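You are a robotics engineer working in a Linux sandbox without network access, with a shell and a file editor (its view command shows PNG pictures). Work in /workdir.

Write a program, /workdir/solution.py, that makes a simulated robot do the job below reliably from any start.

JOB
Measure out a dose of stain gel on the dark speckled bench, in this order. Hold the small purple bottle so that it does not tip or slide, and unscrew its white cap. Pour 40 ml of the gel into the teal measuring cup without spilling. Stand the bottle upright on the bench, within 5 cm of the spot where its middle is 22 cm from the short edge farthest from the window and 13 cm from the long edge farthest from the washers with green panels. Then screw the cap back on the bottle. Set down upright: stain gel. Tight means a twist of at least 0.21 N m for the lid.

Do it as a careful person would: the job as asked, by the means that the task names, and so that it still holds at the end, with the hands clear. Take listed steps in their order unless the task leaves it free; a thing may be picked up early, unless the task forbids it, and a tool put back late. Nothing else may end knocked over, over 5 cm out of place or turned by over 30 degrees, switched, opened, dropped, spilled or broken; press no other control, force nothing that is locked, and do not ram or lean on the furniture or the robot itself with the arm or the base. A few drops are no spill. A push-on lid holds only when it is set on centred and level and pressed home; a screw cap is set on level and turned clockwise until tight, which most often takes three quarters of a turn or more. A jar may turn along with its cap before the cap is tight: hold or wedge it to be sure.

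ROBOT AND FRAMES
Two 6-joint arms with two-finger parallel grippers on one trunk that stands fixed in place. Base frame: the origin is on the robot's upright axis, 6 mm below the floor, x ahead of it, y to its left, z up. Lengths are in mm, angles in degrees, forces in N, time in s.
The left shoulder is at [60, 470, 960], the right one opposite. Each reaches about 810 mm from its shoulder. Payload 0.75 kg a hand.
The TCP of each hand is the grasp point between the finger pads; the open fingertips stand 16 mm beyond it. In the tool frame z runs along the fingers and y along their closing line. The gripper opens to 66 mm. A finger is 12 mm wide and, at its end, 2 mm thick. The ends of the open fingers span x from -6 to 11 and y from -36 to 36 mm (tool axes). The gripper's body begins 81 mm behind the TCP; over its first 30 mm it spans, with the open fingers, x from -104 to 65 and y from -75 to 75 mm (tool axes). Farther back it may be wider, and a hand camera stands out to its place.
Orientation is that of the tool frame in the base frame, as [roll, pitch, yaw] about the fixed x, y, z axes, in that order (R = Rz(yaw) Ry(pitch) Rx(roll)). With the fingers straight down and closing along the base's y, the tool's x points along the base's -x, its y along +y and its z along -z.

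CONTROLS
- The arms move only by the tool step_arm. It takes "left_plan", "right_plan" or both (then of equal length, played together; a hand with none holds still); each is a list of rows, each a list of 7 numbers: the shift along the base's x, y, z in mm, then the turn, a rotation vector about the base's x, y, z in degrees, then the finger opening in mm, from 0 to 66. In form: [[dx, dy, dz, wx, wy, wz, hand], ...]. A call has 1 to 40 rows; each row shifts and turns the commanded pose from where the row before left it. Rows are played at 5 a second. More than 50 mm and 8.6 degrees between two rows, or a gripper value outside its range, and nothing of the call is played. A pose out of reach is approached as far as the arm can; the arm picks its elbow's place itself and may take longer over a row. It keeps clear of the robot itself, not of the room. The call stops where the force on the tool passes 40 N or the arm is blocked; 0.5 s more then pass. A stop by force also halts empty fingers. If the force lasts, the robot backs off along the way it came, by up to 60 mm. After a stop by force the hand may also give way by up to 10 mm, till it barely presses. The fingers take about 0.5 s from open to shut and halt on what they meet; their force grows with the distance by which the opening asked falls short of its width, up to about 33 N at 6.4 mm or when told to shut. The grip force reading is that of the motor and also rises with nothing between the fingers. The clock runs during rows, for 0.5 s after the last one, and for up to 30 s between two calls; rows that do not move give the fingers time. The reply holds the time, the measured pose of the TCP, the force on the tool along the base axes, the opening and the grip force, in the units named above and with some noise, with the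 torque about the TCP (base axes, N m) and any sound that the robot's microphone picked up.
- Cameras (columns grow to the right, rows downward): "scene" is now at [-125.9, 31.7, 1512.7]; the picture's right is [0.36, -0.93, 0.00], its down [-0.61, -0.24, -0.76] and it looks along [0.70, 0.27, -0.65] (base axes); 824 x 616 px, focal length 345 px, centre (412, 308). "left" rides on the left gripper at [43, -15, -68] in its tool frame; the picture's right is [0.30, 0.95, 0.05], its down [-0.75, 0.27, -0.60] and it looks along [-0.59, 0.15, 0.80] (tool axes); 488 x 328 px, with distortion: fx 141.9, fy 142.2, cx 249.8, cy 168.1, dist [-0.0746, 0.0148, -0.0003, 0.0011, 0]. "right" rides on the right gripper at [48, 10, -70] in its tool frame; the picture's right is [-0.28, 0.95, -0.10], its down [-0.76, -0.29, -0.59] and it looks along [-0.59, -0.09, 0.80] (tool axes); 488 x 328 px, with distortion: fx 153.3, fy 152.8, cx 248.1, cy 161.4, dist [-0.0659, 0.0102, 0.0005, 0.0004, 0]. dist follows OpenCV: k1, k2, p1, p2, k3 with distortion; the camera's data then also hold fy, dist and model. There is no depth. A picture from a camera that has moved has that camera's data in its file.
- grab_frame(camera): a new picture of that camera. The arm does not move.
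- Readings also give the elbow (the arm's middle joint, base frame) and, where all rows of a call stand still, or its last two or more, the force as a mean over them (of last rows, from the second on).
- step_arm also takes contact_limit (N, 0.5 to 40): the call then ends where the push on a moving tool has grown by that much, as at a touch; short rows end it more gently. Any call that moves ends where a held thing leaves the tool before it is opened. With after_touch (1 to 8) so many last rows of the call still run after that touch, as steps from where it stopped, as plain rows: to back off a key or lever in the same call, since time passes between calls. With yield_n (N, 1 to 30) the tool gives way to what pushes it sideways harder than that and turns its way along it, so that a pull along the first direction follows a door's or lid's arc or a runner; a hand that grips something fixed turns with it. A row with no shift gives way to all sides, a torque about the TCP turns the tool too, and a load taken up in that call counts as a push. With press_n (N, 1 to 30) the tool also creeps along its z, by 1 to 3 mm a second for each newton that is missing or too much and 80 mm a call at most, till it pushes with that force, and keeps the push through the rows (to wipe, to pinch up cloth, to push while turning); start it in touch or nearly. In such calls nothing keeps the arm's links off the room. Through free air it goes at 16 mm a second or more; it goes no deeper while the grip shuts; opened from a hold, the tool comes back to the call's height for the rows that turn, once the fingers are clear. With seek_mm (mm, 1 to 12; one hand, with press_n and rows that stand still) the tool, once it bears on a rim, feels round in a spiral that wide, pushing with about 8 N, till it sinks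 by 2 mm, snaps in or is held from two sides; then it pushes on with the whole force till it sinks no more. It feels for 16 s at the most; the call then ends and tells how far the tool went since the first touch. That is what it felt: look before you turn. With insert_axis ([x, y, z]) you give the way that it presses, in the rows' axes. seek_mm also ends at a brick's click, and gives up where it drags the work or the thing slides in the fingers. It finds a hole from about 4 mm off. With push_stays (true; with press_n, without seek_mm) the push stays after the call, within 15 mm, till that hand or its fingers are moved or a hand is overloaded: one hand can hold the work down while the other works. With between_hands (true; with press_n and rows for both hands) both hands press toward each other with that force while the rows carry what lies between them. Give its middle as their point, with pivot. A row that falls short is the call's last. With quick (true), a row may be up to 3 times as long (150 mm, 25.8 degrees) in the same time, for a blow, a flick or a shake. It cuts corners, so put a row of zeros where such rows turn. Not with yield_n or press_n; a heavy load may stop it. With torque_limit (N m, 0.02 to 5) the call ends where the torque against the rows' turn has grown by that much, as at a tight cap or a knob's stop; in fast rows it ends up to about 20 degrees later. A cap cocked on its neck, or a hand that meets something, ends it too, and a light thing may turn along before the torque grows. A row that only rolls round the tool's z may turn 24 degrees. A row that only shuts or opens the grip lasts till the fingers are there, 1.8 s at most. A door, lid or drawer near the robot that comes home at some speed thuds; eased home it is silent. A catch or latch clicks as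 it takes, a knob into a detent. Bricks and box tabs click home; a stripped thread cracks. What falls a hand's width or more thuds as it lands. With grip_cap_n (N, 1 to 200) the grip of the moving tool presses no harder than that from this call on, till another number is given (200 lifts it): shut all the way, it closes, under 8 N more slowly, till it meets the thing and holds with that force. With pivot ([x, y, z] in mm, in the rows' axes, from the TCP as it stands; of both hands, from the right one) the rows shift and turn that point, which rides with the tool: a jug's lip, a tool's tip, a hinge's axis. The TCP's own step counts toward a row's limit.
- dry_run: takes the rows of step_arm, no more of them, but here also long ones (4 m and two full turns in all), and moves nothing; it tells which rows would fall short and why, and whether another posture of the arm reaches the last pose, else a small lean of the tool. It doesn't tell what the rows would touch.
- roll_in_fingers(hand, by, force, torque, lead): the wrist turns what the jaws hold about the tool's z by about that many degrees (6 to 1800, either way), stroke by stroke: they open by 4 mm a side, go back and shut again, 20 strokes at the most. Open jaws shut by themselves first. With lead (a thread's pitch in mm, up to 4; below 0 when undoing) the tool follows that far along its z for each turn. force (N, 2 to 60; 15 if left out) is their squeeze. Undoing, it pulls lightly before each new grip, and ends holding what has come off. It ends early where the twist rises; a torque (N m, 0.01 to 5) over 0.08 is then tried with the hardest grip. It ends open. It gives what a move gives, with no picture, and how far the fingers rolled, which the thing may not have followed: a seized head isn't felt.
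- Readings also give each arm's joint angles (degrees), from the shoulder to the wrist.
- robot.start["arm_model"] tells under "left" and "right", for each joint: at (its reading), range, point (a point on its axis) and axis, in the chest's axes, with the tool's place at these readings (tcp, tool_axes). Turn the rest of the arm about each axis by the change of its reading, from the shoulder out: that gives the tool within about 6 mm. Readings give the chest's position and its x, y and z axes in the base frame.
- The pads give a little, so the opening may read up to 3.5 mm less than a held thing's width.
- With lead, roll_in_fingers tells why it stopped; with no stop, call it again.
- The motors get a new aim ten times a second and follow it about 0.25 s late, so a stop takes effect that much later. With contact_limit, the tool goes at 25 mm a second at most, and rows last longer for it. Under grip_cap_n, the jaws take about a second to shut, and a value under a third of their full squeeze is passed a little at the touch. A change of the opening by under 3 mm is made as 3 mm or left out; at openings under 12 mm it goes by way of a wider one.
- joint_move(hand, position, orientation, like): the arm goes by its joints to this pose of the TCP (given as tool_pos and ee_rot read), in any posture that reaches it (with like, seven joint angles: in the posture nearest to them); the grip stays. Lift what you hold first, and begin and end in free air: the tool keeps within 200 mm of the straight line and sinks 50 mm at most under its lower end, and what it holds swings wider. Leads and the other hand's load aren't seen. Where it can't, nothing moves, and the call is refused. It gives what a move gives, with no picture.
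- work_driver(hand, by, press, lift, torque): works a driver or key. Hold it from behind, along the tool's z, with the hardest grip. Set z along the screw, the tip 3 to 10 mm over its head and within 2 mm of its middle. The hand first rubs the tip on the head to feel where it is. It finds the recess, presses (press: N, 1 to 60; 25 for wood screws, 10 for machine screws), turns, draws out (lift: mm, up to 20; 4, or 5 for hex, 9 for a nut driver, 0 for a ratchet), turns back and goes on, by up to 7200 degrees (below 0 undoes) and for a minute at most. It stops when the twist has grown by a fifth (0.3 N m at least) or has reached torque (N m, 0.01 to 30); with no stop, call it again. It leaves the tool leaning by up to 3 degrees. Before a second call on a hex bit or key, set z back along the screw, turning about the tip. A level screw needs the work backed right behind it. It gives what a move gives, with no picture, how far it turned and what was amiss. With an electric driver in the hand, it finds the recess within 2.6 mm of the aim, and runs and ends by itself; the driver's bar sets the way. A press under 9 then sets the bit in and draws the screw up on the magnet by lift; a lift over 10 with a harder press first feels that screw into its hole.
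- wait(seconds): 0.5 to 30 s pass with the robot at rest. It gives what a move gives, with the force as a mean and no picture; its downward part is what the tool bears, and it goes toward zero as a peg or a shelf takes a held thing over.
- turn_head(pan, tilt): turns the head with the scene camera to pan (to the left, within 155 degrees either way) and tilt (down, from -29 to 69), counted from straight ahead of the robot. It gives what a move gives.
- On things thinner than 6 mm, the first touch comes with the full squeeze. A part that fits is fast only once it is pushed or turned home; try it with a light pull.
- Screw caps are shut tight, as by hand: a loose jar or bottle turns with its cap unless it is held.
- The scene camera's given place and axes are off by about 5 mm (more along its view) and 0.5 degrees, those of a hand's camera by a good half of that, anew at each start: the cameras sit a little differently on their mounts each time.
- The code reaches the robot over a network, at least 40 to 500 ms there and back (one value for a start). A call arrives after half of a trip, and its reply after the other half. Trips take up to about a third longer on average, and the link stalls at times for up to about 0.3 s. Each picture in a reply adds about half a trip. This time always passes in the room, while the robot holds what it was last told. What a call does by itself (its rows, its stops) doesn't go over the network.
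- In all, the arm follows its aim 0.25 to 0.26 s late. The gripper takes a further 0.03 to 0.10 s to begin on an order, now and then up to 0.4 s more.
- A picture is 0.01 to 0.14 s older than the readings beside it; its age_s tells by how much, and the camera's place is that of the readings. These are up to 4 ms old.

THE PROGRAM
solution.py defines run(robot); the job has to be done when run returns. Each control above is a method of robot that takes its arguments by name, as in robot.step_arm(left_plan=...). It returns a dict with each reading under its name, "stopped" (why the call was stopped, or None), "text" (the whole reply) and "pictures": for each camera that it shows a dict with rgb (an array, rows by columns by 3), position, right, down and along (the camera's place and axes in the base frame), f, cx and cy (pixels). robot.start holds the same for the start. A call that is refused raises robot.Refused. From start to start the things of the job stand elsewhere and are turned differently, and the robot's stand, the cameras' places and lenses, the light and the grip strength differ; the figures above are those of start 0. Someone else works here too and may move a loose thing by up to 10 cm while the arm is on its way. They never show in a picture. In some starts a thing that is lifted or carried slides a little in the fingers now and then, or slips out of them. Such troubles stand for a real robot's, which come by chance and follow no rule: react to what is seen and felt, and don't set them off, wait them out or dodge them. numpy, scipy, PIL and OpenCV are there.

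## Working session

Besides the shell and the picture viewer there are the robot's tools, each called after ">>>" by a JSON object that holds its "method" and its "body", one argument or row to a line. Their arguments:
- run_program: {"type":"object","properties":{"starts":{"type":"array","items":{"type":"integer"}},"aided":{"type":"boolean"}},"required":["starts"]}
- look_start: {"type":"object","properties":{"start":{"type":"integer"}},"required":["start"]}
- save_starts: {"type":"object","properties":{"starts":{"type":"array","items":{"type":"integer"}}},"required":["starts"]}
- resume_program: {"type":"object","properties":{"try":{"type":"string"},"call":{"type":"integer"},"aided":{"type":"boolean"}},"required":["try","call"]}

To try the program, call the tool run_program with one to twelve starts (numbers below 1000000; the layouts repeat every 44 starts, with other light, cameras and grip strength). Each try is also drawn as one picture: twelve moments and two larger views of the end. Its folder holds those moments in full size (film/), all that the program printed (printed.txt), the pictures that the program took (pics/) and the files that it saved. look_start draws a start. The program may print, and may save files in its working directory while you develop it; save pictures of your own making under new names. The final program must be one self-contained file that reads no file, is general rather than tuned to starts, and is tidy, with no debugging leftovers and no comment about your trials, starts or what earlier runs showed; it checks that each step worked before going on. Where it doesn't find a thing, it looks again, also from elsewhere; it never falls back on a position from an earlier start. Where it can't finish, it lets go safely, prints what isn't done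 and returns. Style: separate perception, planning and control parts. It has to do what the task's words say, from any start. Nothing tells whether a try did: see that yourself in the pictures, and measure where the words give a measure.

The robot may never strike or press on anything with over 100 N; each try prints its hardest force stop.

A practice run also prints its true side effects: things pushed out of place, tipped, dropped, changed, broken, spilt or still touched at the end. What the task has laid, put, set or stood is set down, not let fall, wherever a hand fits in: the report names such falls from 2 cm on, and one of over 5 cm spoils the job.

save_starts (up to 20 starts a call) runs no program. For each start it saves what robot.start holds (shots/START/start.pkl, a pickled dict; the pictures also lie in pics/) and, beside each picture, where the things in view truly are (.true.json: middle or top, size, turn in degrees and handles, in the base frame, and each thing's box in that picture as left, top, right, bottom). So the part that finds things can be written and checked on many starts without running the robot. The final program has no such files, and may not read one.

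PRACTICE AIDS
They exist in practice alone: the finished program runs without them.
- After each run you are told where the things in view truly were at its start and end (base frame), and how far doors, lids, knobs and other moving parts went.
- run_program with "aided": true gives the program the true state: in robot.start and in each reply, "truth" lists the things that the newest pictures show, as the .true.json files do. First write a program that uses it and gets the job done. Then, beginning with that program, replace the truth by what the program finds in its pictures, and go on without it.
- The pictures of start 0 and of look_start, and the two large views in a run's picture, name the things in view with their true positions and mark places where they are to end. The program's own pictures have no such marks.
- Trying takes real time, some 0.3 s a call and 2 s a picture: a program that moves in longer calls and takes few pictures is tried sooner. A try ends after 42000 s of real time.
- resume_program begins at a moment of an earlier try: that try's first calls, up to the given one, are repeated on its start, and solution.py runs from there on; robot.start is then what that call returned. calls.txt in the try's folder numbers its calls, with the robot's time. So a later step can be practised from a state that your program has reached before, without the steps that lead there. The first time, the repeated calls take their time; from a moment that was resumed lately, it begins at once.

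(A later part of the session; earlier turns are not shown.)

```bash
cd /workdir && cat src/1_perception.py src/2_survey.py
```

```text
# =============================================================================
# Perception
# =============================================================================


class View:
    """A picture with its camera; `axes` and `origin` take camera to base coordinates."""

    def __init__(self, name, picture, reading):
        self.name, self.rgb = name, np.ascontiguousarray(picture["rgb"], np.uint8)
        self.smooth = cv2.GaussianBlur(self.rgb.astype(np.float32), (0, 0), 0.7)
        self.focal = np.array([picture["f"], picture.get("fy", picture["f"])])
        self.centre = np.array([picture["cx"], picture["cy"]]) - 0.5
        self.distortion = np.array(picture.get("dist", np.zeros(5)))[:4]
        u, _, vt = np.linalg.svd(np.array([picture["right"], picture["down"], picture["along"]]).T)
        self.origin, self.axes = np.array(picture["position"], float), u @ vt
        self.joints, self.mount = None, (self.origin, self.axes)
        if name in HANDS:
            tcp, axes = read_pose(reading, name)
            self.joints = read_joints(reading, name)
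            self.mount = (axes.T @ (self.origin - tcp), axes.T @ self.axes)

    def carried(self, tcp, axes):
        """This hand camera at another pose of its tool."""
        view = copy.copy(self)
        view.origin, view.axes = tcp + axes @ self.mount[0], axes @ self.mount[1]
        return view

    def _lens(self, x, y):
        k1, k2, p1, p2 = self.distortion
        r2 = x * x + y * y
        return (1 + k1 * r2 + k2 * r2 * r2,
                2 * p1 * x * y + p2 * (r2 + 2 * x * x),
                p1 * (r2 + 2 * y * y) + 2 * p2 * x * y)

    def project(self, points):
        local = (points - self.origin) @ self.axes
        depth = np.maximum(local[..., 2], 0.05 * np.abs(local).max(-1) + 1e-9)
        x, y = local[..., 0] / depth, local[..., 1] / depth
        gain, dx, dy = self._lens(x, y)
        return np.stack([x * gain + dx, y * gain + dy], -1) * self.focal + self.centre

    def rays(self, pixels):
        seen = (np.asarray(pixels, float) - self.centre) / self.focal
        x, y = seen[..., 0], seen[..., 1]
        for _ in range(20 if self.distortion.any() else 0):
            gain, dx, dy = self._lens(x, y)
            x, y = (seen[..., 0] - dx) / gain, (seen[..., 1] - dy) / gain
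        return unit(np.stack([x, y, np.ones_like(x)], -1)) @ self.axes.T

    def shows(self, pixels, margin=3):
        size = np.array(self.rgb.shape[1::-1])
        return ((pixels > margin) & (pixels < size - 1 - margin)).all(-1)

    def lines(self):
        """Straight edges: normals of their planes of sight (camera axes) and angular noise."""
        grey = cv2.cvtColor(self.rgb, cv2.COLOR_RGB2GRAY)
        grey = (255 * (grey / 255.0) ** 0.6).astype(np.uint8)
        found = cv2.createLineSegmentDetector(cv2.LSD_REFINE_STD, 1.0).detect(grey)[0]
        ends = np.zeros((0, 2, 2)) if found is None else found.reshape(-1, 2, 2)
        ends = ends[norm(ends[:, 0] - ends[:, 1]) > 12]
        normals = unit(np.cross(self.rays(ends[:, 0]), self.rays(ends[:, 1]))) @ self.axes
        return normals, np.hypot(0.45 / norm(ends[:, 0] - ends[:, 1]), 0.004)


def sample(image, pixels):
    """Bilinear samples at an array of pixels; zero outside the picture."""
    where = np.clip(pixels, -9, 9999).astype(np.float32).reshape(1, -1, 2)
    parts = [cv2.remap(image, where[:, k:k + 30000], None, cv2.INTER_LINEAR)[0]
             for k in range(0, where.shape[1], 30000)]
    return np.concatenate(parts).reshape(pixels.shape[:-1] + image.shape[2:])


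def ramp(value, low, high):
    return np.clip((value - low) / (high - low), 0.0, 1.0)


def purple(rgb):
    return ramp((np.minimum(rgb[..., 0], rgb[..., 2]) - rgb[..., 1]) / (rgb.max(-1) + 8), 0.05, 0.22)


def teal(rgb):
    return ramp((np.minimum(rgb[..., 1], rgb[..., 2]) - rgb[..., 0]) / (rgb.max(-1) + 8), 0.12, 0.40)


def pale(rgb):
    return ramp((rgb.max(-1) - rgb.min(-1)) / (rgb.max(-1) + 8), 0.55, 0.40)


def shaded(rgb):
    return 1 - purple(rgb)


def labelled(rgb):
    return np.maximum(purple(rgb), 0.6 * pale(rgb))


class Lathe:
    """A one-coloured solid of revolution, given as rows of (height, radius)."""

    def __init__(self, profile, colour, ends=(), pitch=3.0):
        self.profile, self.colour, self.ends = np.array(profile, float), colour, ends
        self.heights = np.arange(self.profile[0, 0] + pitch, self.profile[-1, 0] - 1.0, pitch)
        self.radii = self.radius(self.heights)
        self.slopes = self.radius(self.heights + 0.5) - self.radius(self.heights - 0.5)

    def radius(self, height):
        return np.interp(height, *self.profile.T)

    def outline(self, foot, axis, eye, level):
        """Silhouette points and outward normals for an eye about `level` above the foot."""
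        height = (eye - foot) @ axis
        toward = eye - foot - height * axis
        near = unit(toward)
        side = np.cross(axis, near)
        cos = np.clip((self.radii - self.slopes * (self.heights - height)) / norm(toward), -0.98, 0.98)
        points, normals = [], []
        for sign in (1, -1):
            out = np.outer(cos, near) + sign * np.outer(np.sqrt(1 - cos * cos), side)
            points.append(foot + np.outer(self.heights, axis) + self.radii[:, None] * out)
            normals.append(unit(out - np.outer(self.slopes, axis)))
        for sign in self.ends:
            end, radius = self.profile[-1 if sign > 0 else 0]
            angles = np.radians(np.linspace(-62, 62, 12) + 180 * (sign * (level - end) > 0))
            out = np.outer(np.cos(angles), near) + np.outer(np.sin(angles), side)
            points.append(foot + end * axis + radius * out)
            normal = unit(np.cross(np.cross(axis, out), points[-1] - eye))
            normals.append(normal * sign * np.sign(normal @ axis)[:, None])
        return np.vstack(points), np.vstack(normals)

    def edge_weight(self, inner, outer):
        """How well the colours on either side of an edge suit this solid's outline."""
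        if self.colour is pale:
            return pale(inner) * np.where(inner.sum(-1) > outer.sum(-1), 1.0, 0.3)
        own = teal if self.colour is teal else purple
        return np.maximum(self.colour(inner), 0.3) * (1 - 0.85 * own(outer))


class Rim:
    """A circular edge round the foot point, as the open side of the cap shows it."""

    def __init__(self, radius):
        self.radius = radius

    def outline(self, foot, axis, eye, level):
        side = unit(np.cross(axis, eye - foot))
        angles = np.radians(np.arange(0, 360, 12))
        out = np.outer(np.cos(angles), np.cross(side, axis)) + np.outer(np.sin(angles), side)
        points = foot + self.radius * out
        normals = unit(np.cross(np.cross(axis, out), points - eye))
        return points, normals * np.sign((normals * out).sum(1))[:, None]

    @staticmethod
    def edge_weight(inner, outer):
        return np.where(inner.sum(-1) < outer.sum(-1), 1.0, 0.5) * (1 - np.maximum(purple(inner), purple(outer)))


BASE = Lathe([(0.7, 21.0), (3, 22.0), (38, 22.0)], purple, [-1])
LABEL = Lathe([(36, 22.1), (73, 22.1), (77, 21.3)], labelled)
CONE = Lathe([(77, 21.3), (80, 20.1), (100, 10.1)], purple, pitch=2.0)
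CAP_ON = Lathe([(110, 13.1), (130, 13.1), (131.5, 12.5)], pale, [1], pitch=2.0)
NECK = Lathe([(108, 10.1), (128, 10.1)], purple, [1], pitch=2.0)
CAP_OFF = Lathe([(0, 13.1), (20.5, 13.1), (22, 12.5)], shaded, [1], pitch=2.0)
CUP_WALL = Lathe([(0.5, 26.3), (75, 31.3)], teal, [-1, 1])
SHUT_BOTTLE, OPEN_BOTTLE = (BASE, LABEL, CONE, CAP_ON), (BASE, LABEL, CONE, NECK)
CAP, CUP = (CAP_OFF, Rim(13.1), Rim(10.7)), (CUP_WALL,)
LIP, CAP_SEAT = 128.0, 109.5  # heights on the bottle of its mouth and of the shut cap's rim
CUP_RIM, CUP_FLOOR, CUP_THICKNESS = 75.0, 3.0, 1.5
BENCH_SLAB = 30.0


class Sighting:
    """A fitted outline: foot point, axis, share of the outline found, covariance of the place."""

    def __init__(self, foot, axis, score, spread):
        self.foot, self.axis, self.score, self.spread = foot, axis, score, spread


def edge_candidates(view, part, points, normals, reach):
    """Edges across a projected outline: pixel, image normal, offsets along it, their weights."""
    pixels = view.project(points)
    along = unit(view.project(points + 0.1 * np.cross(normals, unit(points - view.origin))) - pixels)
    across = along[:, ::-1] * [-1, 1]
    across *= np.sign(((view.project(points + 0.1 * normals) - pixels) * across).sum(1))[:, None]
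    steps = np.arange(-reach - 2.5, reach + 2.6, 0.5)
    grid = pixels[:, None] + steps[:, None] * across[:, None]
    colours = sum(sample(view.smooth, grid + k * along[:, None]) for k in (-1, 0, 1)) / 3
    inner, outer = colours[:, :-10], colours[:, 10:]
    slope = norm(colours[:, 6:-4] - colours[:, 4:-6])
    contrast = (slope / (0.04 * (inner.max(-1) + outer.max(-1)) + 2)) ** 2
    before, after = np.roll(slope, 1, 1), np.roll(slope, -1, 1)
    peak = (slope >= before) & (slope > after) & view.shows(grid[:, 5:-5], 4)
    peak[:, [0, -1]] = False
    fine = 0.25 * (before - after) / np.minimum(before - 2 * slope + after, -1e-6)
    weights = part.edge_weight(inner, outer) * contrast / (1 + contrast) * peak
    return pixels, across, steps[5:-5] + fine * peak, weights


def fit_outline(view, shape, foot, axis=UP, slack=6.0, lean=0.4, pivot=70.0):
    """Fit a shape's silhouette to the picture, within about `slack` mm and `lean` degrees."""
    level = (view.origin - foot) @ axis
    near = unit(view.origin - foot - level * axis)
    side = np.cross(axis, near)
    prior = np.array([slack] * 3 + [lean] * 2)

    def posed(x):
        tilted = turn(x[3] * near + x[4] * side) @ axis
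        return foot + x[:3] + pivot * (axis - tilted), tilted

    def outlines(x):
        return [part.outline(*posed(x), view.origin, level) for part in shape]

    def descend(step, widths):
        for width in np.repeat(widths, 3):
            misses = offsets - (jacobian @ step)[:, None]
            votes = weights * np.exp(-0.5 * (misses / width) ** 2)
            support = votes.sum(1)
            trust = support / (support + 0.15) / width ** 2
            miss = (votes * misses).sum(1) / (support + 1e-9)
            information = jacobian.T @ (jacobian * trust[:, None]) + np.diag(prior ** -2.0)
            pull = jacobian.T @ (trust * miss) - (state + step) / prior ** 2
            step = step + np.linalg.solve(information, pull)
        return support.sum(), step, information

    scale = view.focal[0] / norm(foot + pivot * axis - view.origin)
    state = np.zeros(5)
    stages = [(int(np.clip(2 * slack * scale, 6, 30)), [3, 2.2, 1.6]), (6, [1.6, 1.0]), (4, [0.8, 0.7])]
    for stage, (reach, widths) in enumerate(stages):
        found = [edge_candidates(view, part, *line, reach) for part, line in zip(shape, outlines(state))]
        pixels, across, offsets, weights = (np.concatenate(column) for column in zip(*found))
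        moved = [view.project(np.vstack([line[0] for line in outlines(state + 0.1 * d)])) for d in np.eye(5)]
        jacobian = np.stack([((m - pixels) * across).sum(1) / 0.1 for m in moved], 1)
        starts = np.zeros((1, 5))
        if stage == 0:
            trials = np.random.default_rng(0).normal(size=(2000, 5)) * prior * 0.8
            cells = np.clip(np.round(2 * (trials @ jacobian.T + reach)), 0, weights.shape[1] - 1)
            table = gaussian_filter1d(weights, 4, axis=1, mode="constant")
            merit = table[np.arange(len(pixels)), cells.astype(int)].sum(1)
            starts = np.vstack([starts, trials[np.argsort(-merit)[:6]]])
        total, step, information = max((descend(s, widths) for s in starts), key=lambda fit: fit[0])
        state = state + step
    score = total / max(view.shows(pixels).sum(), 0.3 * len(pixels))
    return Sighting(*posed(state), score, np.linalg.inv(information)[:3, :3])


def track(view, shape, foot, axis, pivot):
    """Fit a shape near its expected pose; it counts as having slid only where that fits clearly better."""
    steady = fit_outline(view, shape, foot, axis, 4.0, 0.6, pivot)
    slid = fit_outline(view, shape, foot, axis, 7.0, 7.0, pivot)
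    slid = fit_outline(view, shape, slid.foot, slid.axis, 3.0, 4.0, pivot)
    return slid if slid.score > steady.score + 0.06 else steady


def best_place(view, shape, feet):
    """Of many foot points, the one where an upright shape covers its colour best, and how well."""
    part = shape[0]
    mask = part.colour(view.smooth).astype(np.float32)
    heights, radii = np.hstack([[p.heights, p.radii] for p in shape if p.colour is part.colour])[:, 1::3]
    spine = feet[:, None] + np.outer(heights, UP)
    likely = sample(mask, view.project(spine)).mean(1) > 0.12
    if not likely.any():
        return feet[0], 0.0
    feet, spine = feet[likely], spine[likely]
    side = unit(np.cross(UP, view.origin - feet))[:, None] * radii[:, None]

    def cover(*fractions):
        return np.mean([sample(mask, view.project(spine + f * side)).mean(1) for f in fractions], 0)

    merit = cover(-0.75, -0.4, 0, 0.4, 0.75) - cover(-1.3, 1.3)
    near = unit(flat(view.origin - feet))
    top, top_radius = shape[-1].profile[-1]
    beyond = np.stack([feet - 8 * UP + part.radii[0] * near,
                       feet + (top + 8) * UP + top_radius * near * np.sign(feet[:, 2:] + top - view.origin[2])], 1)
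    merit -= 0.4 * sample(mask, view.project(beyond)).mean(1)
    if CAP_ON in shape:
        cap = sample(view.smooth, view.project(feet[:, None] + np.outer([116, 122, 128], UP)))
        shoulder = sample(view.smooth, view.project(feet[:, None] + np.outer([84, 90, 96], UP)))
        brighter = ramp(cap[..., 1] / (shoulder[..., 1].mean(1, keepdims=True) + 5), 1.2, 2.5)
        merit += 0.4 * ((pale(cap) * brighter).mean(1) - 0.5)
    return feet[np.argmax(merit)], merit.max()


def lattice(centre, spans, step):
    ticks = [np.arange(-(span // step), span // step + 1) * step for span in spans]
    return centre + np.stack(np.meshgrid(*ticks, indexing="ij"), -1).reshape(-1, len(spans))


def find_upright(view, shape, around, span, rise=0.0):
    """Look for a standing shape within `span` mm of a foot point and `rise` mm of its height."""
    step = max(3.0, min(span / 12, 6.0))
    foot, merit = best_place(view, shape, lattice(around, [span, span, rise], step))
    if merit < 0.2:
        return None
    sight = foot + 0.7 * shape[-1].profile[-1, 0] * UP - view.origin
    trials = [foot + k * min(0.1 * norm(sight), 12.0) * unit(sight) for k in range(-2, 3)]
    fits = [fit_outline(view, shape, trial) for trial in trials]
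    if norm(foot - around) < 30:
        fits.append(fit_outline(view, shape, around, slack=3))
    sighting = max(fits, key=lambda fit: fit.score)
    return sighting if sighting.score > 0.2 else None


def room_alignment(normals, noise, room, trials):
    """The turn that lines up edges' planes of sight with the room's axes, and its covariance."""
    turned = Rotation.from_rotvec(-trials, degrees=True).as_matrix() @ room
    misses = np.abs(np.einsum("ni,tik->tnk", normals, turned)).min(2)
    votes = np.exp(-0.5 * (misses / np.hypot(noise, 0.008)) ** 2) / np.sqrt(noise)
    correction = turn(trials[np.argmax(votes.sum(1))])
    for _ in range(20):
        planes = normals @ correction.T
        directions = room.T[np.abs(planes @ room).argmin(1)]
        miss = (planes * directions).sum(1)
        trust = noise ** -2.0 / (1 + (miss / noise / 1.5) ** 2) ** 2
        jacobian = np.cross(planes, directions)
        information = jacobian.T @ (jacobian * trust[:, None]) + 100 * np.eye(3)
        correction = turn(-np.degrees(np.linalg.solve(information, jacobian.T @ (trust * miss)))) @ correction
    return correction, np.linalg.inv(information) * np.degrees(1.0) ** 2


def window_heading(view):
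    """Heading of the room axis that points at the window, or None if no window is in view."""
    rows, columns = np.nonzero(view.smooth.min(-1) > 185)
    rays = view.rays(np.stack([columns, rows], -1))
    rays = rays[rays[:, 2] > -0.22]
    if len(rays) < 1500:
        return None
    normals, noise = view.lines()
    correction, _ = room_alignment(normals @ view.axes.T, noise, np.eye(3), np.outer(np.arange(-45, 45, 0.5), UP))
    headings = -turn_vector(correction)[2] + np.arange(4) * 90.0
    return wrap(headings[np.argmin(np.abs(wrap(headings - bearing(rays.mean(0)))))])


def log_grey(view):
    return cv2.GaussianBlur(np.log(cv2.cvtColor(view.rgb, cv2.COLOR_RGB2GRAY).astype(np.float32) + 10), (0, 0), 0.9)


def specks(view):
    xx, yy, xy = (cv2.Sobel(log_grey(view), -1, *order, ksize=3) for order in ((2, 0), (0, 2), (1, 1)))
    return np.clip(-(xx + yy) / 2 - np.hypot((xx - yy) / 2, xy), 0, 0.15)


def top_edge(views, corner, inward, along):
    """How far inward of the speckled area's border the top begins: a side in view is speckled too."""
    eye = views[0].origin - corner
    side = int(BENCH_SLAB * -(eye @ inward) / eye[2])
    if side < 3:
        return 0.0
    steps = np.arange(-30.0, 25.0 + side)
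    strip = corner + steps[:, None, None] * inward + np.arange(30.0, 250.0, 2.0)[:, None] * along
    edges = []
    for view in views:
        profile = np.median(sample(log_grey(view), view.project(strip)), axis=1)
        rise = gaussian_filter1d(profile, 2.5, order=1, mode="nearest")
        edges.append(steps[side + np.argmax(0.5 * rise[side:] - rise[:-side])])
    return np.median(edges)


def find_bench_corner(views, room, thing):
    """The speckled top's corner away from the window and the washers, near the foot of a thing on it.

    `room` has its x axis toward the window and its y axis toward the washers with green panels.
    """
    ticks = np.arange(-650.0, 500.0, 3.0)
    plan = thing + np.stack(np.meshgrid(ticks, ticks, [0.0], indexing="ij"), -1)[:, :, 0] @ room.T
    pixels = [view.project(plan) for view in views]
    shown = sum(view.shows(p, 0) for view, p in zip(views, pixels))
    sums = cv2.integral(sum(sample(specks(view), p) for view, p in zip(views, pixels)) / np.maximum(shown, 1))
    i, j = np.meshgrid(*[np.nonzero((ticks > -560) & (ticks < 0))[0]] * 2, indexing="ij")

    def mean(i0, i1, j0, j1):
        total = sums[i + i1, j + j1] - sums[i + i0, j + j1] - sums[i + i1, j + j0] + sums[i + i0, j + j0]
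        return total / ((i1 - i0) * (j1 - j0))

    short = sum(mean(0, w, 0, 110) - mean(-w, 0, 0, 110) for w in (5, 20))
    long = sum(mean(0, 110, 0, w) - mean(0, 110, -w, 0) for w in (5, 20))
    best = np.unravel_index(np.argmax(short + long + 2 * np.minimum(short, long)), i.shape)
    if min(short[best], long[best]) < 0.5 * mean(0, 60, 0, 60)[best]:
        return None
    corner, (u, v, _) = plan[i[best], j[best]], room.T
    return corner + top_edge(views, corner, u, v) * u + top_edge(views, corner, v, u) * v


def find_clutter(view, corner, room, cup):
    """Points on the bench under the teal tub, which stands close to the work."""
    cells = corner + lattice(np.array([330.0, 330.0, 0.0]), [300, 300, 0], 15.0) @ room.T
    tops = cells + 40 * UP
    sight = unit(tops - view.origin)
    past_cup = norm(np.cross(sight, cup + CUP_RIM / 2 * UP - view.origin)) > 55
    return cells[past_cup & (teal(sample(view.smooth, view.project(tops))) > 0.6)]


def gel_level(view, cup):
    """Height at which the gel, or the bare floor, meets the cup's far wall."""
    far = unit(flat(cup.foot - view.origin))
    angles, heights = np.radians(np.arange(-32, 33, 2)), np.arange(-4.0, 50.0, 0.2)
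    outward = np.outer(np.cos(angles), far) + np.outer(np.sin(angles), np.cross(UP, far))
    radii = CUP_WALL.radius(heights) - CUP_THICKNESS
    wall = cup.foot + heights[:, None, None] * cup.axis + radii[:, None, None] * outward
    mouth = cup.foot + CUP_RIM * cup.axis
    entry = view.origin + (wall - view.origin) * (mouth[2] - view.origin[2]) / (wall[..., 2:] - view.origin[2])
    visible = norm(entry - mouth) < CUP_WALL.radius(CUP_RIM) - CUP_THICKNESS - 1.5
    colours = sample(view.rgb.astype(np.float32), view.project(wall))
    slopes = np.ma.array(gaussian_filter1d(colours, 4, axis=0, order=1), mask=np.dstack([~visible] * 3))
    change = norm(np.ma.median(slopes, axis=1).filled(0.0)) * (visible.sum(1) > 8)
    peaks = (change >= np.roll(change, 1)) & (change > np.roll(change, -1)) & (np.roll(change, 2) > 0)
    peaks &= change > max(0.6 * change.max(), 4 * np.median(change[heights > 5]))
    return heights[peaks].max(initial=CUP_FLOOR)


def cup_volume(level):
    """Millilitres in the cup up to a height."""
    radius = CUP_WALL.radius((level + CUP_FLOOR) / 2) - CUP_THICKNESS
    return max(np.pi * radius ** 2 * (level - CUP_FLOOR) / 1000, 0.0)


class Survey:
    """Joint offsets, camera mounts, room heading and bench height that suit the pictures best."""

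    def __init__(self):
        self.slots, self.clues = {}, {}
        self.state, self.guess, self.doubt = np.zeros((3, 0))
        for hand in HANDS:
            self.declare(hand, np.zeros(12), [2.0] * 3 + [0.25] * 3 + [1.5, 1.0, 1.0, 4.0, 2.5, 5.0])
        self.declare("scene", np.zeros(6), [4.0, 4.0, 7.0] + [0.4] * 3)
        self.declare("heading", [0.0], [360.0])
        self.declare("height", [BENCH_HEIGHT], [30.0])

    def declare(self, name, guess, doubt):
        self.slots[name] = len(self.state) + np.arange(len(guess))
        self.state, self.guess = np.append(self.state, guess), np.append(self.guess, guess)
        self.doubt = np.append(self.doubt, doubt)

    def __getitem__(self, name):
        return self.state[self.slots[name]]

    def __setitem__(self, name, value):
        self.state[self.slots[name]] = value

    @property
    def room(self):
        return about_z(self["heading"][0])

    @property
    def height(self):
        return self["height"][0]

    def place(self, name):
        return np.append(self[name], self.height) if name in self.slots else None

    def offsets(self, hand):
        return self[hand][6:]

    @staticmethod
    def camera(view, errors):
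        origin, axes = view.mount
        origin, axes = origin + axes @ errors[:3], axes @ turn(errors[3:6])
        if view.joints is None:
            return origin, axes
        tcp, tool = forward(view.name, view.joints + errors[6:12])
        return tcp + tool @ origin, tool @ axes

    def correct(self, view):
        view.origin, view.axes = self.camera(view, self[view.name])
        return view

    def _note(self, key, names, miss, spread):
        whiten = np.linalg.inv(np.linalg.cholesky(spread))
        self.clues[key] = np.concatenate([self.slots[name] for name in names]), lambda x: whiten @ miss(x)

    def note_lines(self, view, doubt):
        """Use the room's straight edges in a view whose axes are known to about `doubt` degrees."""
        trials = np.random.default_rng(0).normal(size=(int(100 + 20 * doubt ** 3), 3)) * doubt
        normals, noise = self.correct(view).lines()
        correction, spread = room_alignment(normals @ view.axes.T, noise, self.room, trials)
        seen = self.room.T @ correction @ view.axes

        def miss(x):
            return turn_vector(about_z(x[-1]) @ seen @ self.camera(view, x)[1].T)

        self._note((view, "lines"), [view.name, "heading"], miss, 4 * spread + np.diag([0.3, 0.3, 0.7]) ** 2)

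    def note_thing(self, view, name, sighting, moved=False):
        """Use a sighting of a thing on the bench; one that has been moved gets a new place."""
        if moved or name not in self.slots:
            self.declare(name, sighting.foot[:2], [100.0, 100.0])
        seen = (sighting.foot - view.origin) @ view.axes

        def miss(x):
            origin, axes = self.camera(view, x)
            return origin + axes @ seen - x[-3:]

        self._note((view, name), [view.name, name, "height"], miss, 4 * sighting.spread + np.eye(3))

    def solve(self):
        for _ in range(3):
            linear = []
            for index, miss in self.clues.values():
                x = self.state[index]
                now = miss(x)
                slopes = np.zeros((3, len(self.state)))
                slopes[:, index] = np.transpose([(miss(x + d) - now) / 0.01 for d in 0.01 * np.eye(len(x))])
                linear.append((now, slopes))
            misses, slopes = (np.array(column) for column in zip(*linear))
            step = np.zeros(len(self.state))
            for _ in range(15):
                trust = 1 / (1 + norm(misses + slopes @ step) ** 2 / 6)
                information = np.einsum("c,cki,ckj->ij", trust, slopes, slopes) + np.diag(self.doubt ** -2.0)
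                pull = (self.guess - self.state) / self.doubt ** 2 - np.einsum("c,cki,ck->i", trust, slopes, misses)
                step = np.linalg.solve(information, pull)
            self.state = self.state + step
```

```bash
cd /workdir && cat src/3_planning.py && cat dev/dbg.py dev/rg.sh dev/sh.sh dev/mk.sh
```

```text
# =============================================================================
# Planning
# =============================================================================

GOAL = np.array([220.0, 130.0, 0.0])  # from the bench's corner, along its long and its short edge
BODY_GRIP, BODY_PITCH, CAP_GRIP = 65.0, 10.0, 124.0
OPEN, AJAR = 66.0, 46.0
SHORT_STROKE, THREAD_LEAD = 20.0, 3.0
CARRY_LIFT, POUR_HEIGHT = 100.0, 112.0
LOOK_TILT, DRY_TILT, PEEK_TILT, LAST_TILT = 42.0, 58.0, 68.0, 120.0

Load = namedtuple("Load", "foot axis")  # a held thing, in the tool frame
Pose = namedtuple("Pose", "cost tcp axes")
Grasp = namedtuple("Grasp", "cost foot heading")
Hold = namedtuple("Hold", "cost foot heading low high outer")  # a grasp with the other hand's headings
USUAL_LOAD = Load(-BODY_GRIP * UP @ side_grip(0.0, BODY_PITCH), UP @ side_grip(0.0, BODY_PITCH))


def cheapest(plans):
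    return min(plans, key=lambda plan: plan.cost)


def posts_at(feet, radius, height):
    """Upright cylinders as rows of (x, y, top, radius)."""
    feet = np.reshape(feet, (-1, 3))
    return np.column_stack([feet + height * UP, np.full(len(feet), radius)])


def finger_spheres(opening):
    finger = np.array([[2, 1, 8, 9], [4, 5, -20, 15], [20, 10, -48, 16], [-5, 12, -52, 17], [0, 17, -88, 26]])
    finger = finger + [0, opening / 2, 0, 0]
    return np.vstack([finger, finger * [1, -1, 1, 1]])


def hand_spheres(hand, opening):
    """Spheres that cover a gripper, as rows of (tool x, y, z, radius)."""
    body = [[0, 0, -115, 38], [0, 0, -165, 38], [0, 0, -215, 38], [-68, 0, -105, 40], [45, 14 * SIDE[hand], -80, 24]]
    return np.vstack([finger_spheres(opening), body])


def bottle_spheres(load):
    heights, radii = [8, 24, 40, 56, 72, 88, 104, 120], [23, 23, 23, 23, 22, 16, 13, 12]
    return np.column_stack([load.foot + np.outer(heights, load.axis), radii])


def clearance(spheres, tcp, axes, posts):
    centres = (tcp + spheres[:, :3] @ axes.T)[:, None]
    beside = np.maximum(norm(centres[..., :2] - posts[:, :2]) - posts[:, 3], 0.0)
    above = np.maximum(centres[..., 2] - posts[:, 2], 0.0)
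    return (np.hypot(beside, above) - spheres[:, 3:]).min()


def excess(value, easy, limit):
    """0 up to the easy value, 1 at the limit, and steeply more beyond it."""
    share = np.maximum((value - easy) / (limit - easy), 0.0)
    return share ** 4 + 20 * np.maximum(share - 1, 0.0)


def strain(hand, tcp, axes, posts, opening=OPEN):
    """How awkward a pose is: below 1 it can be used."""
    q, wrist = inverse(hand, tcp, axes), wrist_offset(hand, tcp, axes)
    return (excess(norm(wrist), 520, 594) + excess(norm(flat(wrist)), 230, 120)
            + excess(abs(q[3]), 110, 166) + excess(abs(q[5]), 120, 166)
            + excess(q[4], -26, -9) + excess(q[4], -70, -100)
            + excess(clearance(hand_spheres(hand, opening), tcp, axes, posts), 30, 2))


def body_grip(foot, heading, back=0.0, lift=0.0):
    return foot + about_z(heading) @ [-back, 0.0, BODY_GRIP + lift], side_grip(heading, BODY_PITCH)


def cap_grip(foot, heading, back=0.0, lift=0.0):
    return foot + about_z(heading) @ [-back, 0.0, CAP_GRIP + lift], side_grip(heading, 0.0)


def hover(hand, tcp, axes, height):
    """Joint angles at an easy reach, from which the hand can come down to a pose."""
    wrist = flat(wrist_offset(hand, tcp, axes))
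    nearer = unit(wrist) * min(490.0 - norm(wrist), 0.0)
    return inverse(hand, flat(tcp) + nearer + height * UP, axes)


def headings_around(hand, foot, width):
    return bearing(foot - SHOULDER[hand]) + np.arange(-width, width + 1, 5.0)


def grasp_costs(hand, foot, posts):
    """Headings from which a hand might take the bottle's body, and how awkward each is."""
    headings = headings_around(hand, foot, 65)
    return headings, np.array([max(strain(hand, *body_grip(foot, h, back, lift), posts)
                                   for back, lift in ((0, 0), (55, 5), (0, 40))) for h in headings])


def plan_grasp(hand, foot, posts):
    headings, costs = grasp_costs(hand, foot, posts)
    costs = costs + 1e-4 * np.abs(headings - headings.mean())
    return Grasp(costs.min(), foot, headings[costs.argmin()])


def plan_hold(holder, foot, posts):
    """How one hand holds the bottle while the other swings round its cap, well clear of the first."""
    turner, side = OTHER[holder], SIDE[holder]
    holds, hold_costs = grasp_costs(holder, foot, posts)
    turns = headings_around(turner, foot, 50)
    turn_costs = [strain(turner, *cap_grip(foot, h), posts, AJAR) for h in turns]
    raised_costs = [strain(turner, *cap_grip(foot, h, 0, 42), posts, AJAR) for h in turns]
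    plans = []
    for low, high in itertools.combinations(range(len(turns)), 2):
        sweep = turns[high] - turns[low]
        if SHORT_STROKE - 1 < sweep < 66:
            inner, outer = (high, low) if side > 0 else (low, high)
            apart = side * (holds - turns[inner])
            costs = (hold_costs + max(*turn_costs[low:high + 1], raised_costs[outer]) + 0.5 * (20 / sweep) ** 2
                     + excess(apart, 120, 92) + excess(apart, 120, 180))
            plans.append(Hold(costs.min(), foot, holds[costs.argmin()], turns[low], turns[high], turns[outer]))
    return cheapest(plans)


def crowding(foot, posts):
    return excess((norm(foot[:2] - posts[:, :2]) - posts[:, 3]).min(), 60, 32)


def plan_at_goal(planner, hand, goal, posts):
    """The best grasp or hold at the goal or a little beside it."""
    feet = [goal] + [goal + about_z(a) @ [r, 0, 0] for r in (16.0, 32.0) for a in range(0, 360, 30)]
    plans = [planner(hand, foot, posts) for foot in feet]
    return min(plans, key=lambda plan: plan.cost + crowding(plan.foot, posts) + (norm(plan.foot - goal) / 45) ** 2)


def free_places(corner, room, posts):
    """Points all over the free end of the bench."""
    feet = corner + lattice(np.array([135.0, 135.0, 0.0]), [90, 90, 0], 45.0) @ room.T
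    return [foot for foot in feet if crowding(foot, posts) < 0.02]


def plan_hold_aloft(holder, height, posts):
    """The best hold in the air, between the arms."""
    return cheapest(plan_hold(holder, foot, posts) for foot in lattice([400.0, 0.0, height], [60, 60, 0], 60.0))


def plan_lay_down(hand, places, posts):
    """A pose that brings the held cap down to the bench."""
    poses = [(place + 20 * UP, side_grip(heading, 42.0))
             for place in places for heading in headings_around(hand, place, 50)]
    return cheapest(Pose(max(strain(hand, tcp + lift * UP, axes, posts, AJAR) for lift in (0, 40)), tcp, axes)
                    for tcp, axes in poses)


def survey_poses(hand, foot, posts):
    """Joint angles from which a hand's camera sees the bottle and the room in several ways."""
    stations = [(0, 5, 0, 140, 220), (20, 15, -70, 90, 180), (25, 22, 0, 90, 155),
                (0, 10, 0, 110, 170), (-25, 22, 0, 90, 155), (-20, 15, 70, 90, 180)]

    def poses(skew, retreat):
        middle = bearing(foot - SHOULDER[hand]) + skew
        origin = foot - about_z(middle) @ [retreat, 0.0, 0.0]
        return [(origin + about_z(middle + aside) @ [-back, 0.0, height], side_grip(middle + aside, pitch, roll))
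                for aside, pitch, roll, back, height in stations]

    def cost(choice):
        return max(strain(hand, *pose, posts) for pose in poses(*choice)) + abs(choice[0]) / 200 + choice[1] / 300

    choices = itertools.product(SIDE[hand] * np.array([0, -20, -40, 20, 40]), range(0, 400, 30))
    return [inverse(hand, *pose) for pose in poses(*min(choices, key=cost))]


def upright_pose(load, foot, heading):
    """Tool pose that stands a held thing on a point."""
    axes = side_grip(heading, 0.0)
    axes = turn_onto(axes @ load.axis, UP) @ axes
    return foot - axes @ load.foot, axes


def roll_to_tilt(hand, axes, load, tilt):
    """Roll about the tool's z that tilts the held bottle outward, this far from the vertical."""
    up = UP @ axes
    cos = (np.cos(np.radians(tilt)) - up[2] * load.axis[2]) / (norm(up[:2]) * norm(load.axis[:2]))
    return wrap(bearing(up) - bearing(load.axis) + SIDE[hand] * np.degrees(np.arccos(np.clip(cos, -1, 1))))


def tilted(hand, axes, load, tilt):
    return axes @ about_z(roll_to_tilt(hand, axes, load, tilt))


def pour_pose(hand, axes, load, cup):
    """Pose at the resting tilt from which a roll alone pours into the middle of the cup."""
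    level = tilted(hand, axes, load, 88.0)
    lip = cup + POUR_HEIGHT * UP - 7.0 * level @ load.axis
    return lip - level @ (load.foot + LIP * load.axis), tilted(hand, axes, load, PEEK_TILT)


def plan_pour(hand, load, cup, posts):
    plans = []
    for heading, pitch in itertools.product(headings_around(hand, cup, 50), (3.0, 9.0, 15.0)):
        tcp, axes = pour_pose(hand, side_grip(heading, pitch), load, cup)
        cost = max(strain(hand, tcp + lift * UP, tilted(hand, axes, load, tilt), posts, 42.0)
                   for lift, tilt in ((50, PEEK_TILT), (0, PEEK_TILT), (0, 105.0)))
        inward = SIDE[hand] * wrap(heading - bearing(cup - SHOULDER[hand]))
        plans.append(Pose(cost + abs(inward + 12) / 200 + pitch / 300, tcp, axes))
    return cheapest(plans)


def sight_cost(view, tcp, axes, load, cup, depth):
    """How badly a hand camera sees the whole cup, and its far wall down to a height."""
    ring = np.array([about_z(a)[0] for a in range(0, 360, 30)])
    outline = np.vstack([cup + z * UP + CUP_WALL.radius(z) * ring for z in (0.0, CUP_RIM)])
    pixels = view.project(outline)
    margin = np.minimum(pixels, np.array(view.rgb.shape[1::-1]) - pixels).min() / view.focal[0]
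    spheres = np.vstack([bottle_spheres(load), finger_spheres(42.0)])
    centres = tcp + spheres[:, :3] @ axes.T - view.origin
    free = (norm(np.cross(unit(outline - view.origin)[:, None], centres)) - spheres[:, 3]).min()
    eye, wall = view.origin - cup, cup + 26.0 * unit(flat(cup - view.origin))
    lowest = CUP_RIM - 55.0 * (eye[2] - CUP_RIM) / max(norm(flat(eye)) - 30.0, 1.0)
    blur = 1.0 / norm(view.project(wall + 21 * UP) - view.project(wall + 20 * UP))
    return excess(margin, 0.14, -0.03) + excess(free, 8, -2) + excess(lowest, depth - 14, depth + 6) + blur / 4


def plan_peek(hand, view, load, cup, posts, near, tilt, depth):
    """Pose from which the pouring hand's camera looks past its tilted bottle into the cup."""
    sights = []
    for pitch in (8.0, 16.0, 23.0, 30.0, 37.0):
        axes = tilted(hand, side_grip(0.0, pitch), load, tilt)
        for aside, rise, reach in itertools.product(range(34, 59, 6), (0, 8, 16), (165, 190, 220, 255)):
            sight = axes @ turn([SIDE[hand] * aside, 0, 0]) @ about_y(-rise)[:, 2]
            tcp = cup + 30 * UP - reach * sight - axes @ view.mount[0]
            cost = sight_cost(view.carried(tcp, axes), tcp, axes, load, cup, depth)
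            sights.append(Pose(cost + excess(clearance(bottle_spheres(load), tcp, axes, posts), 40, 10), tcp, axes))
    plans = []
    for sight in sorted(sights, key=lambda pose: pose.cost)[:50]:
        for heading in headings_around(hand, cup, 40):
            tcp, axes = cup + about_z(heading) @ (sight.tcp - cup), about_z(heading) @ sight.axes
            detour = np.abs(inverse(hand, tcp, axes) - near).max() / 400
            plans.append(Pose(sight.cost + strain(hand, tcp, axes, posts, 42.0) + detour, tcp, axes))
    return cheapest(plans)


def retained_volume(tilt):
    """Millilitres that the bottle can keep at a tilt; the gel stands a little above the lip."""
    heights = np.arange(2.5, LIP, 1.0)
    radii = np.interp(heights, *np.vstack([LABEL.profile[:2], CONE.profile]).T) - 1.2
    slope = np.radians(90.0 - tilt)
    surface = np.clip(((LIP - heights) * np.tan(slope) - radii[-1] + 2.5 / np.cos(slope)) / radii, -1, 1)
    return (radii ** 2 * (np.arccos(-surface) + surface * np.sqrt(1 - surface ** 2))).sum() / 1000


def next_tilt(tilt, amount):
    """The tilt that lets at most this many more millilitres out than the last one did."""
    tilts = np.arange(LAST_TILT, 20.0, -0.5)
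    return float(np.interp(retained_volume(tilt) - amount, [retained_volume(t) for t in tilts], tilts))


# ---- development only ----
import pickle, time, traceback
np.set_printoptions(precision=1, suppress=True, linewidth=220)
LOG, TRUTH, MOV = [], {}, []
_F = open('dbg.txt', 'w')
def dbg(*a): print(*a, file=_F); _F.flush()
def thing(r, name):
    for x in r.get('truth') or []:
        if x['name'] == name and (name != 'lid' or x['size'][0] < 27): return x
def _call(self, control, **a):
    r = self.reading = getattr(self.robot, control)(**a); self.n = getattr(self, 'n', 1) + 1
    extra = [l for l in r['text'].split('\n') if not l.startswith(('left_', 'right_', 't:', 'chest', 'head', 'left joints', 'right joints', 'truth'))]
    for h in HANDS:
        if h + '_plan' in a or a.get('hand') == h:
            s = self.arms[h]; p, R = s.pose; p2, R2 = s.aimed_pose
            MOV.append(dict(n=self.n, h=h, rows=len(a.get(h+'_plan', [])), cmd=s.command, aim=s.aim, lead=s.lead, trim=s.trim, off=s.offsets, load=s.load and tuple(s.load), q=s.motors, r={k: x for k, x in r.items() if k not in ('text', 'truth', 'pictures')}))
            dbg(f"  #{self.n} {control[:4]}{len(a.get(h+'_plan', []))} t={r['t']} {h[0]} p={p} e={p-p2} er={turn_vector(R@R2.T)} F={np.array(r[h+'_ft_force'])} M={r[h+'_moment']} w={r[h+'_grip_width']} g={r[h+'_grasp_force']} q={s.motors.round()}", r['stopped'] or '', extra or '')
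def _look(self, camera):
    r = self.robot.grab_frame(camera=camera); self.n = getattr(self, 'n', 1) + 1
    v = self.survey.correct(View(camera, r['pictures'][camera], self.reading))
    LOG.append(dict(n=self.n, cam=camera, r=r, rd=self.reading, origin=v.origin, axes=v.axes, poses={h: a.pose for h, a in self.arms.items()}, loads={h: a.load and tuple(a.load) for h, a in self.arms.items()}))
    ts = [t for t in (thing(r, n) for n in ('stain gel bottle', 'lid', 'measuring cup')) if t]
    TRUTH.update({t['name']: t for t in ts})
    dbg(f'  #{self.n} look', camera, *[(t['name'][:3], t['centre'], t['yaw'], t['tilt'], {k: x for k, x in t.items() if k not in ('name', 'centre', 'yaw', 'tilt', 'size', 'box', 'foot_top_z')} or '') for t in ts])
    return v
Rig.call, Rig.look = _call, _look
def _fmt(x):
    if isinstance(x, Sighting): return f'S({x.foot} {x.axis[:2]*57} {x.score:.2f})'
    if isinstance(x, tuple): return '(' + ' '.join(_fmt(y) for y in x) + ')'
    if isinstance(x, np.ndarray) and x.shape == (3, 3): return f'R(h{bearing(x[:,2]):.0f} p{angle_between(x[:,2],UP)-90:.0f})'
    if isinstance(x, float): return f'{x:.2f}'
    return str(x)
def _trace(owner, name):
    f = owner[name] if isinstance(owner, dict) else getattr(owner, name)
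    def g(*a, **k):
        r = f(*a, **k); dbg('>', name, _fmt(r), f'T{time.time()-_T0:.0f}' if r is None else ''); return r
    owner.__setitem__(name, g) if isinstance(owner, dict) else setattr(owner, name, g)
_T0 = time.time()
for _n in 'find_upright gel_level plan_peek plan_at_goal track find_bench_corner next_tilt'.split(): _trace(globals(), _n)
for _c in (Job, Scene):
    for _n, _f in list(vars(_c).items()):
        if callable(_f) and _n not in ('__init__', 'scan', 'spot', 'come_over', 'come_down', 'see_bottle', 'release_cap', 'sweep', 'check_load'): _trace(_c, _n)
_solve = Survey.solve
def _solve2(self):
    _solve(self); pickle.dump(dict(state=self.state, slots=self.slots), open('survey.pkl', 'wb'))
Survey.solve = _solve2
_run = run
def run(robot):
    try: _run(robot)
    except Exception: dbg(traceback.format_exc()); print(traceback.format_exc()[-600:])
    finally: pickle.dump(LOG, open('log.pkl', 'wb')); pickle.dump(MOV, open('mov.pkl', 'wb'))
#!/bin/sh
# rg.sh RUN from to : very compact log range
sh /workdir/dev/sh.sh $1 | sed -n "/#$2 /,/#$3 /p" | sed -e 's/ q=.*//' -e 's/\([0-9][0-9]\)\.[0-9]\([] ]\)/\1\2/g' -e 's/step//' -e 's/Mz=//' -e 's/p=//' -e 's/ None T.*//' | cut -c1-110 | paste - - 
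#!/bin/sh
# compact view of dbg.txt: sh.sh 013_start0
sed -e 's/ er=.*M=\[[^]]*, \([^],]*\)\]/ Mz=\1/' -e "s/, '')/)/g" -e 's/\.0,/,/g' -e 's/\.0\]/]/g' -e 's/  */ /g' -e "s/np.float64//g" -e 's/array//g' -e 's/\[ /[/g' -e "s/'//g" -e 's/ (mea, [^)]*)//' -e 's/, /,/g' -e 's/ t=[0-9.]*//' -e 's/\. / /g' -e 's/\.\]/]/g' -e 's/<.*View object.*>//' -e 's/ g=[0-9.]*//' /workdir/runs/$1/dbg.txt
#!/bin/sh
# usage: mk.sh experiment.py...   -> solution.py with debugging
cd /workdir && cat src/[0-5]*.py "$@" dev/dbg.py > solution.py && python -c "import ast;ast.parse(open('solution.py').read())"
```

```bash
cd /workdir && for s in 0 2 13 23 39 41; do echo "== $s"; grep -E "next_tilt|gel_level" runs/014_start$s/dbg.txt | sed -e 's/> //' -e 's/next_tilt/T/' -e 's/gel_level/L/' | tr '\n' ' '; echo; cat runs/014_start$s/printed.txt | tail -3; done; ls runs/014_start0 runs/014_start0/pics | head -20
```

```text
== 0
T 79.76  L 3.00  T 86.58  L 3.00  T 93.46  L 15.60  T 98.00  L 24.40  
Not done: pouring 40 ml (the cup holds 44 ml).
The cup holds about 44 ml.
== 2
T 79.76  L 3.60  T 85.33  L 3.60  T 91.40  L 15.40  T 94.11  L 20.60  T 94.84  L 23.20  
The cup holds about 42 ml.
== 13
T 79.76  L 3.00  T 85.91  L 6.40  T 90.72  L 16.20  T 92.86  L 21.40  T 93.47  L 25.00  
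Not done: pouring 40 ml (the cup holds 46 ml).
The cup holds about 46 ml.
== 23
T 79.76  L 3.00  T 85.61  L 6.00  T 90.89  L 12.00  T 94.74  L 21.80  
The cup holds about 39 ml.
== 39
T 79.76  L 3.00  T 86.03  L 12.00  T 89.45  L 19.80  T 90.60  L 23.80  
Not done: screwing the cap on (the fingers missed the cap or lost the bottle).
Not done: leaving bottle and cup in place (the bottle stands too far from its spot).
The cup holds about 43 ml.
== 41
T 79.76  L 3.00  T 85.46  L 8.60  T 88.65  L 16.40  T 90.76  L 21.40  T 91.03  L 22.20  
The cup holds about 40 ml.
runs/014_start0:
calls.txt
dbg.txt
film
film.png
log.pkl
mov.pkl
pics
printed.txt
solution.py
survey.pkl

runs/014_start0/pics:
000_left.json
000_left.png
000_right.json
000_right.png
000_scene.json
000_scene.png
009_scene.json
```

```bash
cd /workdir && cat dev/cf.py dev/lib.py dev/edit.py; ls dev runs/014_start16/pics
```

```text
from lib import *
def views(r):
    out={}
    for l in pickle.load(open(f'/workdir/runs/{r}/log.pkl','rb')):
        v=View(l['cam'],l['r']['pictures'][l['cam']],l['rd']);v.origin,v.axes=l['origin'],l['axes'];v.l=l;out[l['n']]=v
    return out
def up(im): return np.ascontiguousarray(im[::-1,::-1])
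if __name__=='__main__':
    V=views('013_start30');ims=[]
    for n in (51,55,69):
        s=fit_outline(V[n],SHUT_BOTTLE,np.array([440.4,-162.8,877.8]),slack=3,lean=1);print(n,s.foot,s.axis*57,s.score,V[n].focal,V[n].mount[0])
        ims.append(label(up(draw(V[n],[(SHUT_BOTTLE,s)],1.6,.7))[:,130:650].copy(),n))
    sheet(ims,3)
import glob,pickle,sys,time
for _f in sorted(glob.glob('/workdir/src/[0-9]*.py')): exec(compile(open(_f).read(),_f,'exec'))
np.set_printoptions(precision=1,suppress=True,linewidth=200)
def thing(r,name):
    for x in r.get('truth') or []:
        if x['name']==name and (name!='lid' or x['size'][0]<27): return x
def draw(v,items,sc=2,gamma=1):
    im=cv2.resize((255*(v.rgb[:,:,::-1]/255.)**gamma).astype(np.uint8),None,fx=sc,fy=sc,interpolation=cv2.INTER_CUBIC)
    for shape,s in items:
        if s is None: continue
        for part in shape:
            for u in v.project(part.outline(s.foot,s.axis,v.origin,(v.origin-s.foot)@s.axis)[0]): cv2.circle(im,tuple(np.clip((u+.5)*sc,-1e4,1e4).astype(int)),1,(0,255,0),-1)
    return im
def crop(im,c,w,h=None):
    h=h or w;im=cv2.copyMakeBorder(im,h,h,w,w,0);x=int(np.clip(c[0],0,im.shape[1]-2*w))+w//2;y=int(np.clip(c[1],0,im.shape[0]-2*h))+h//2;return im[y:y+h,x:x+w].copy()
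def sheet(ims,cols,fn='/tmp/a.png'):
    h=max(i.shape[0] for i in ims);w=max(i.shape[1] for i in ims);M=np.zeros((-(-len(ims)//cols)*h,cols*w,3),np.uint8)
    for k,i in enumerate(ims): M[k//cols*h:k//cols*h+i.shape[0],k%cols*w:k%cols*w+i.shape[1]]=i
    cv2.imwrite(fn,M)
def label(im,t): cv2.putText(im,str(t),(3,12),0,0.42,(0,255,255),1);return im
def edit(p,*pairs):
    p='/workdir/'+p;s=open(p).read()
    for a,b in zip(pairs[::2],pairs[1::2]):
        assert s.count(a)==1,(a,s.count(a));s=s.replace(a,b)
    open(p,'w').write(s)
dev:
a1.py
a10.py
a11.py
a12.py
a13.py
a14.py
a2.py
a4.py
a5.py
a6.py
a7.py
a8.py
a9.py
base0.py
base1.py
cf.py
dbg.py
e1.py
e2.py
e3.py
e4.py
e5.py
e6.py
e7.py
e8.py
edit.py
gap.py
layouts.py
lib.py
mk.sh
mkset.py
mock.py
mockrun.py
mont.py
ov.py
prof.py
rect.py
rg.sh
sh.sh
sil.py
st9.py
t_cap.py
t_cap2.py
t_capv.py
t_corner.py
t_corner2.py
t_fit.py
t_plan.py
t_scene.py
t_survey.py
t_track.py
vp.py
vw.py
wd.py

runs/014_start16/pics:
000_left.json
000_left.png
000_right.json
000_right.png
000_scene.json
000_scene.png
009_scene.json
009_scene.png
011_scene.json
011_scene.png
013_scene.json
013_scene.png
015_scene.json
015_scene.png
017_scene.json
017_scene.png
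019_scene.json
019_scene.png
021_scene.json
021_scene.png
```

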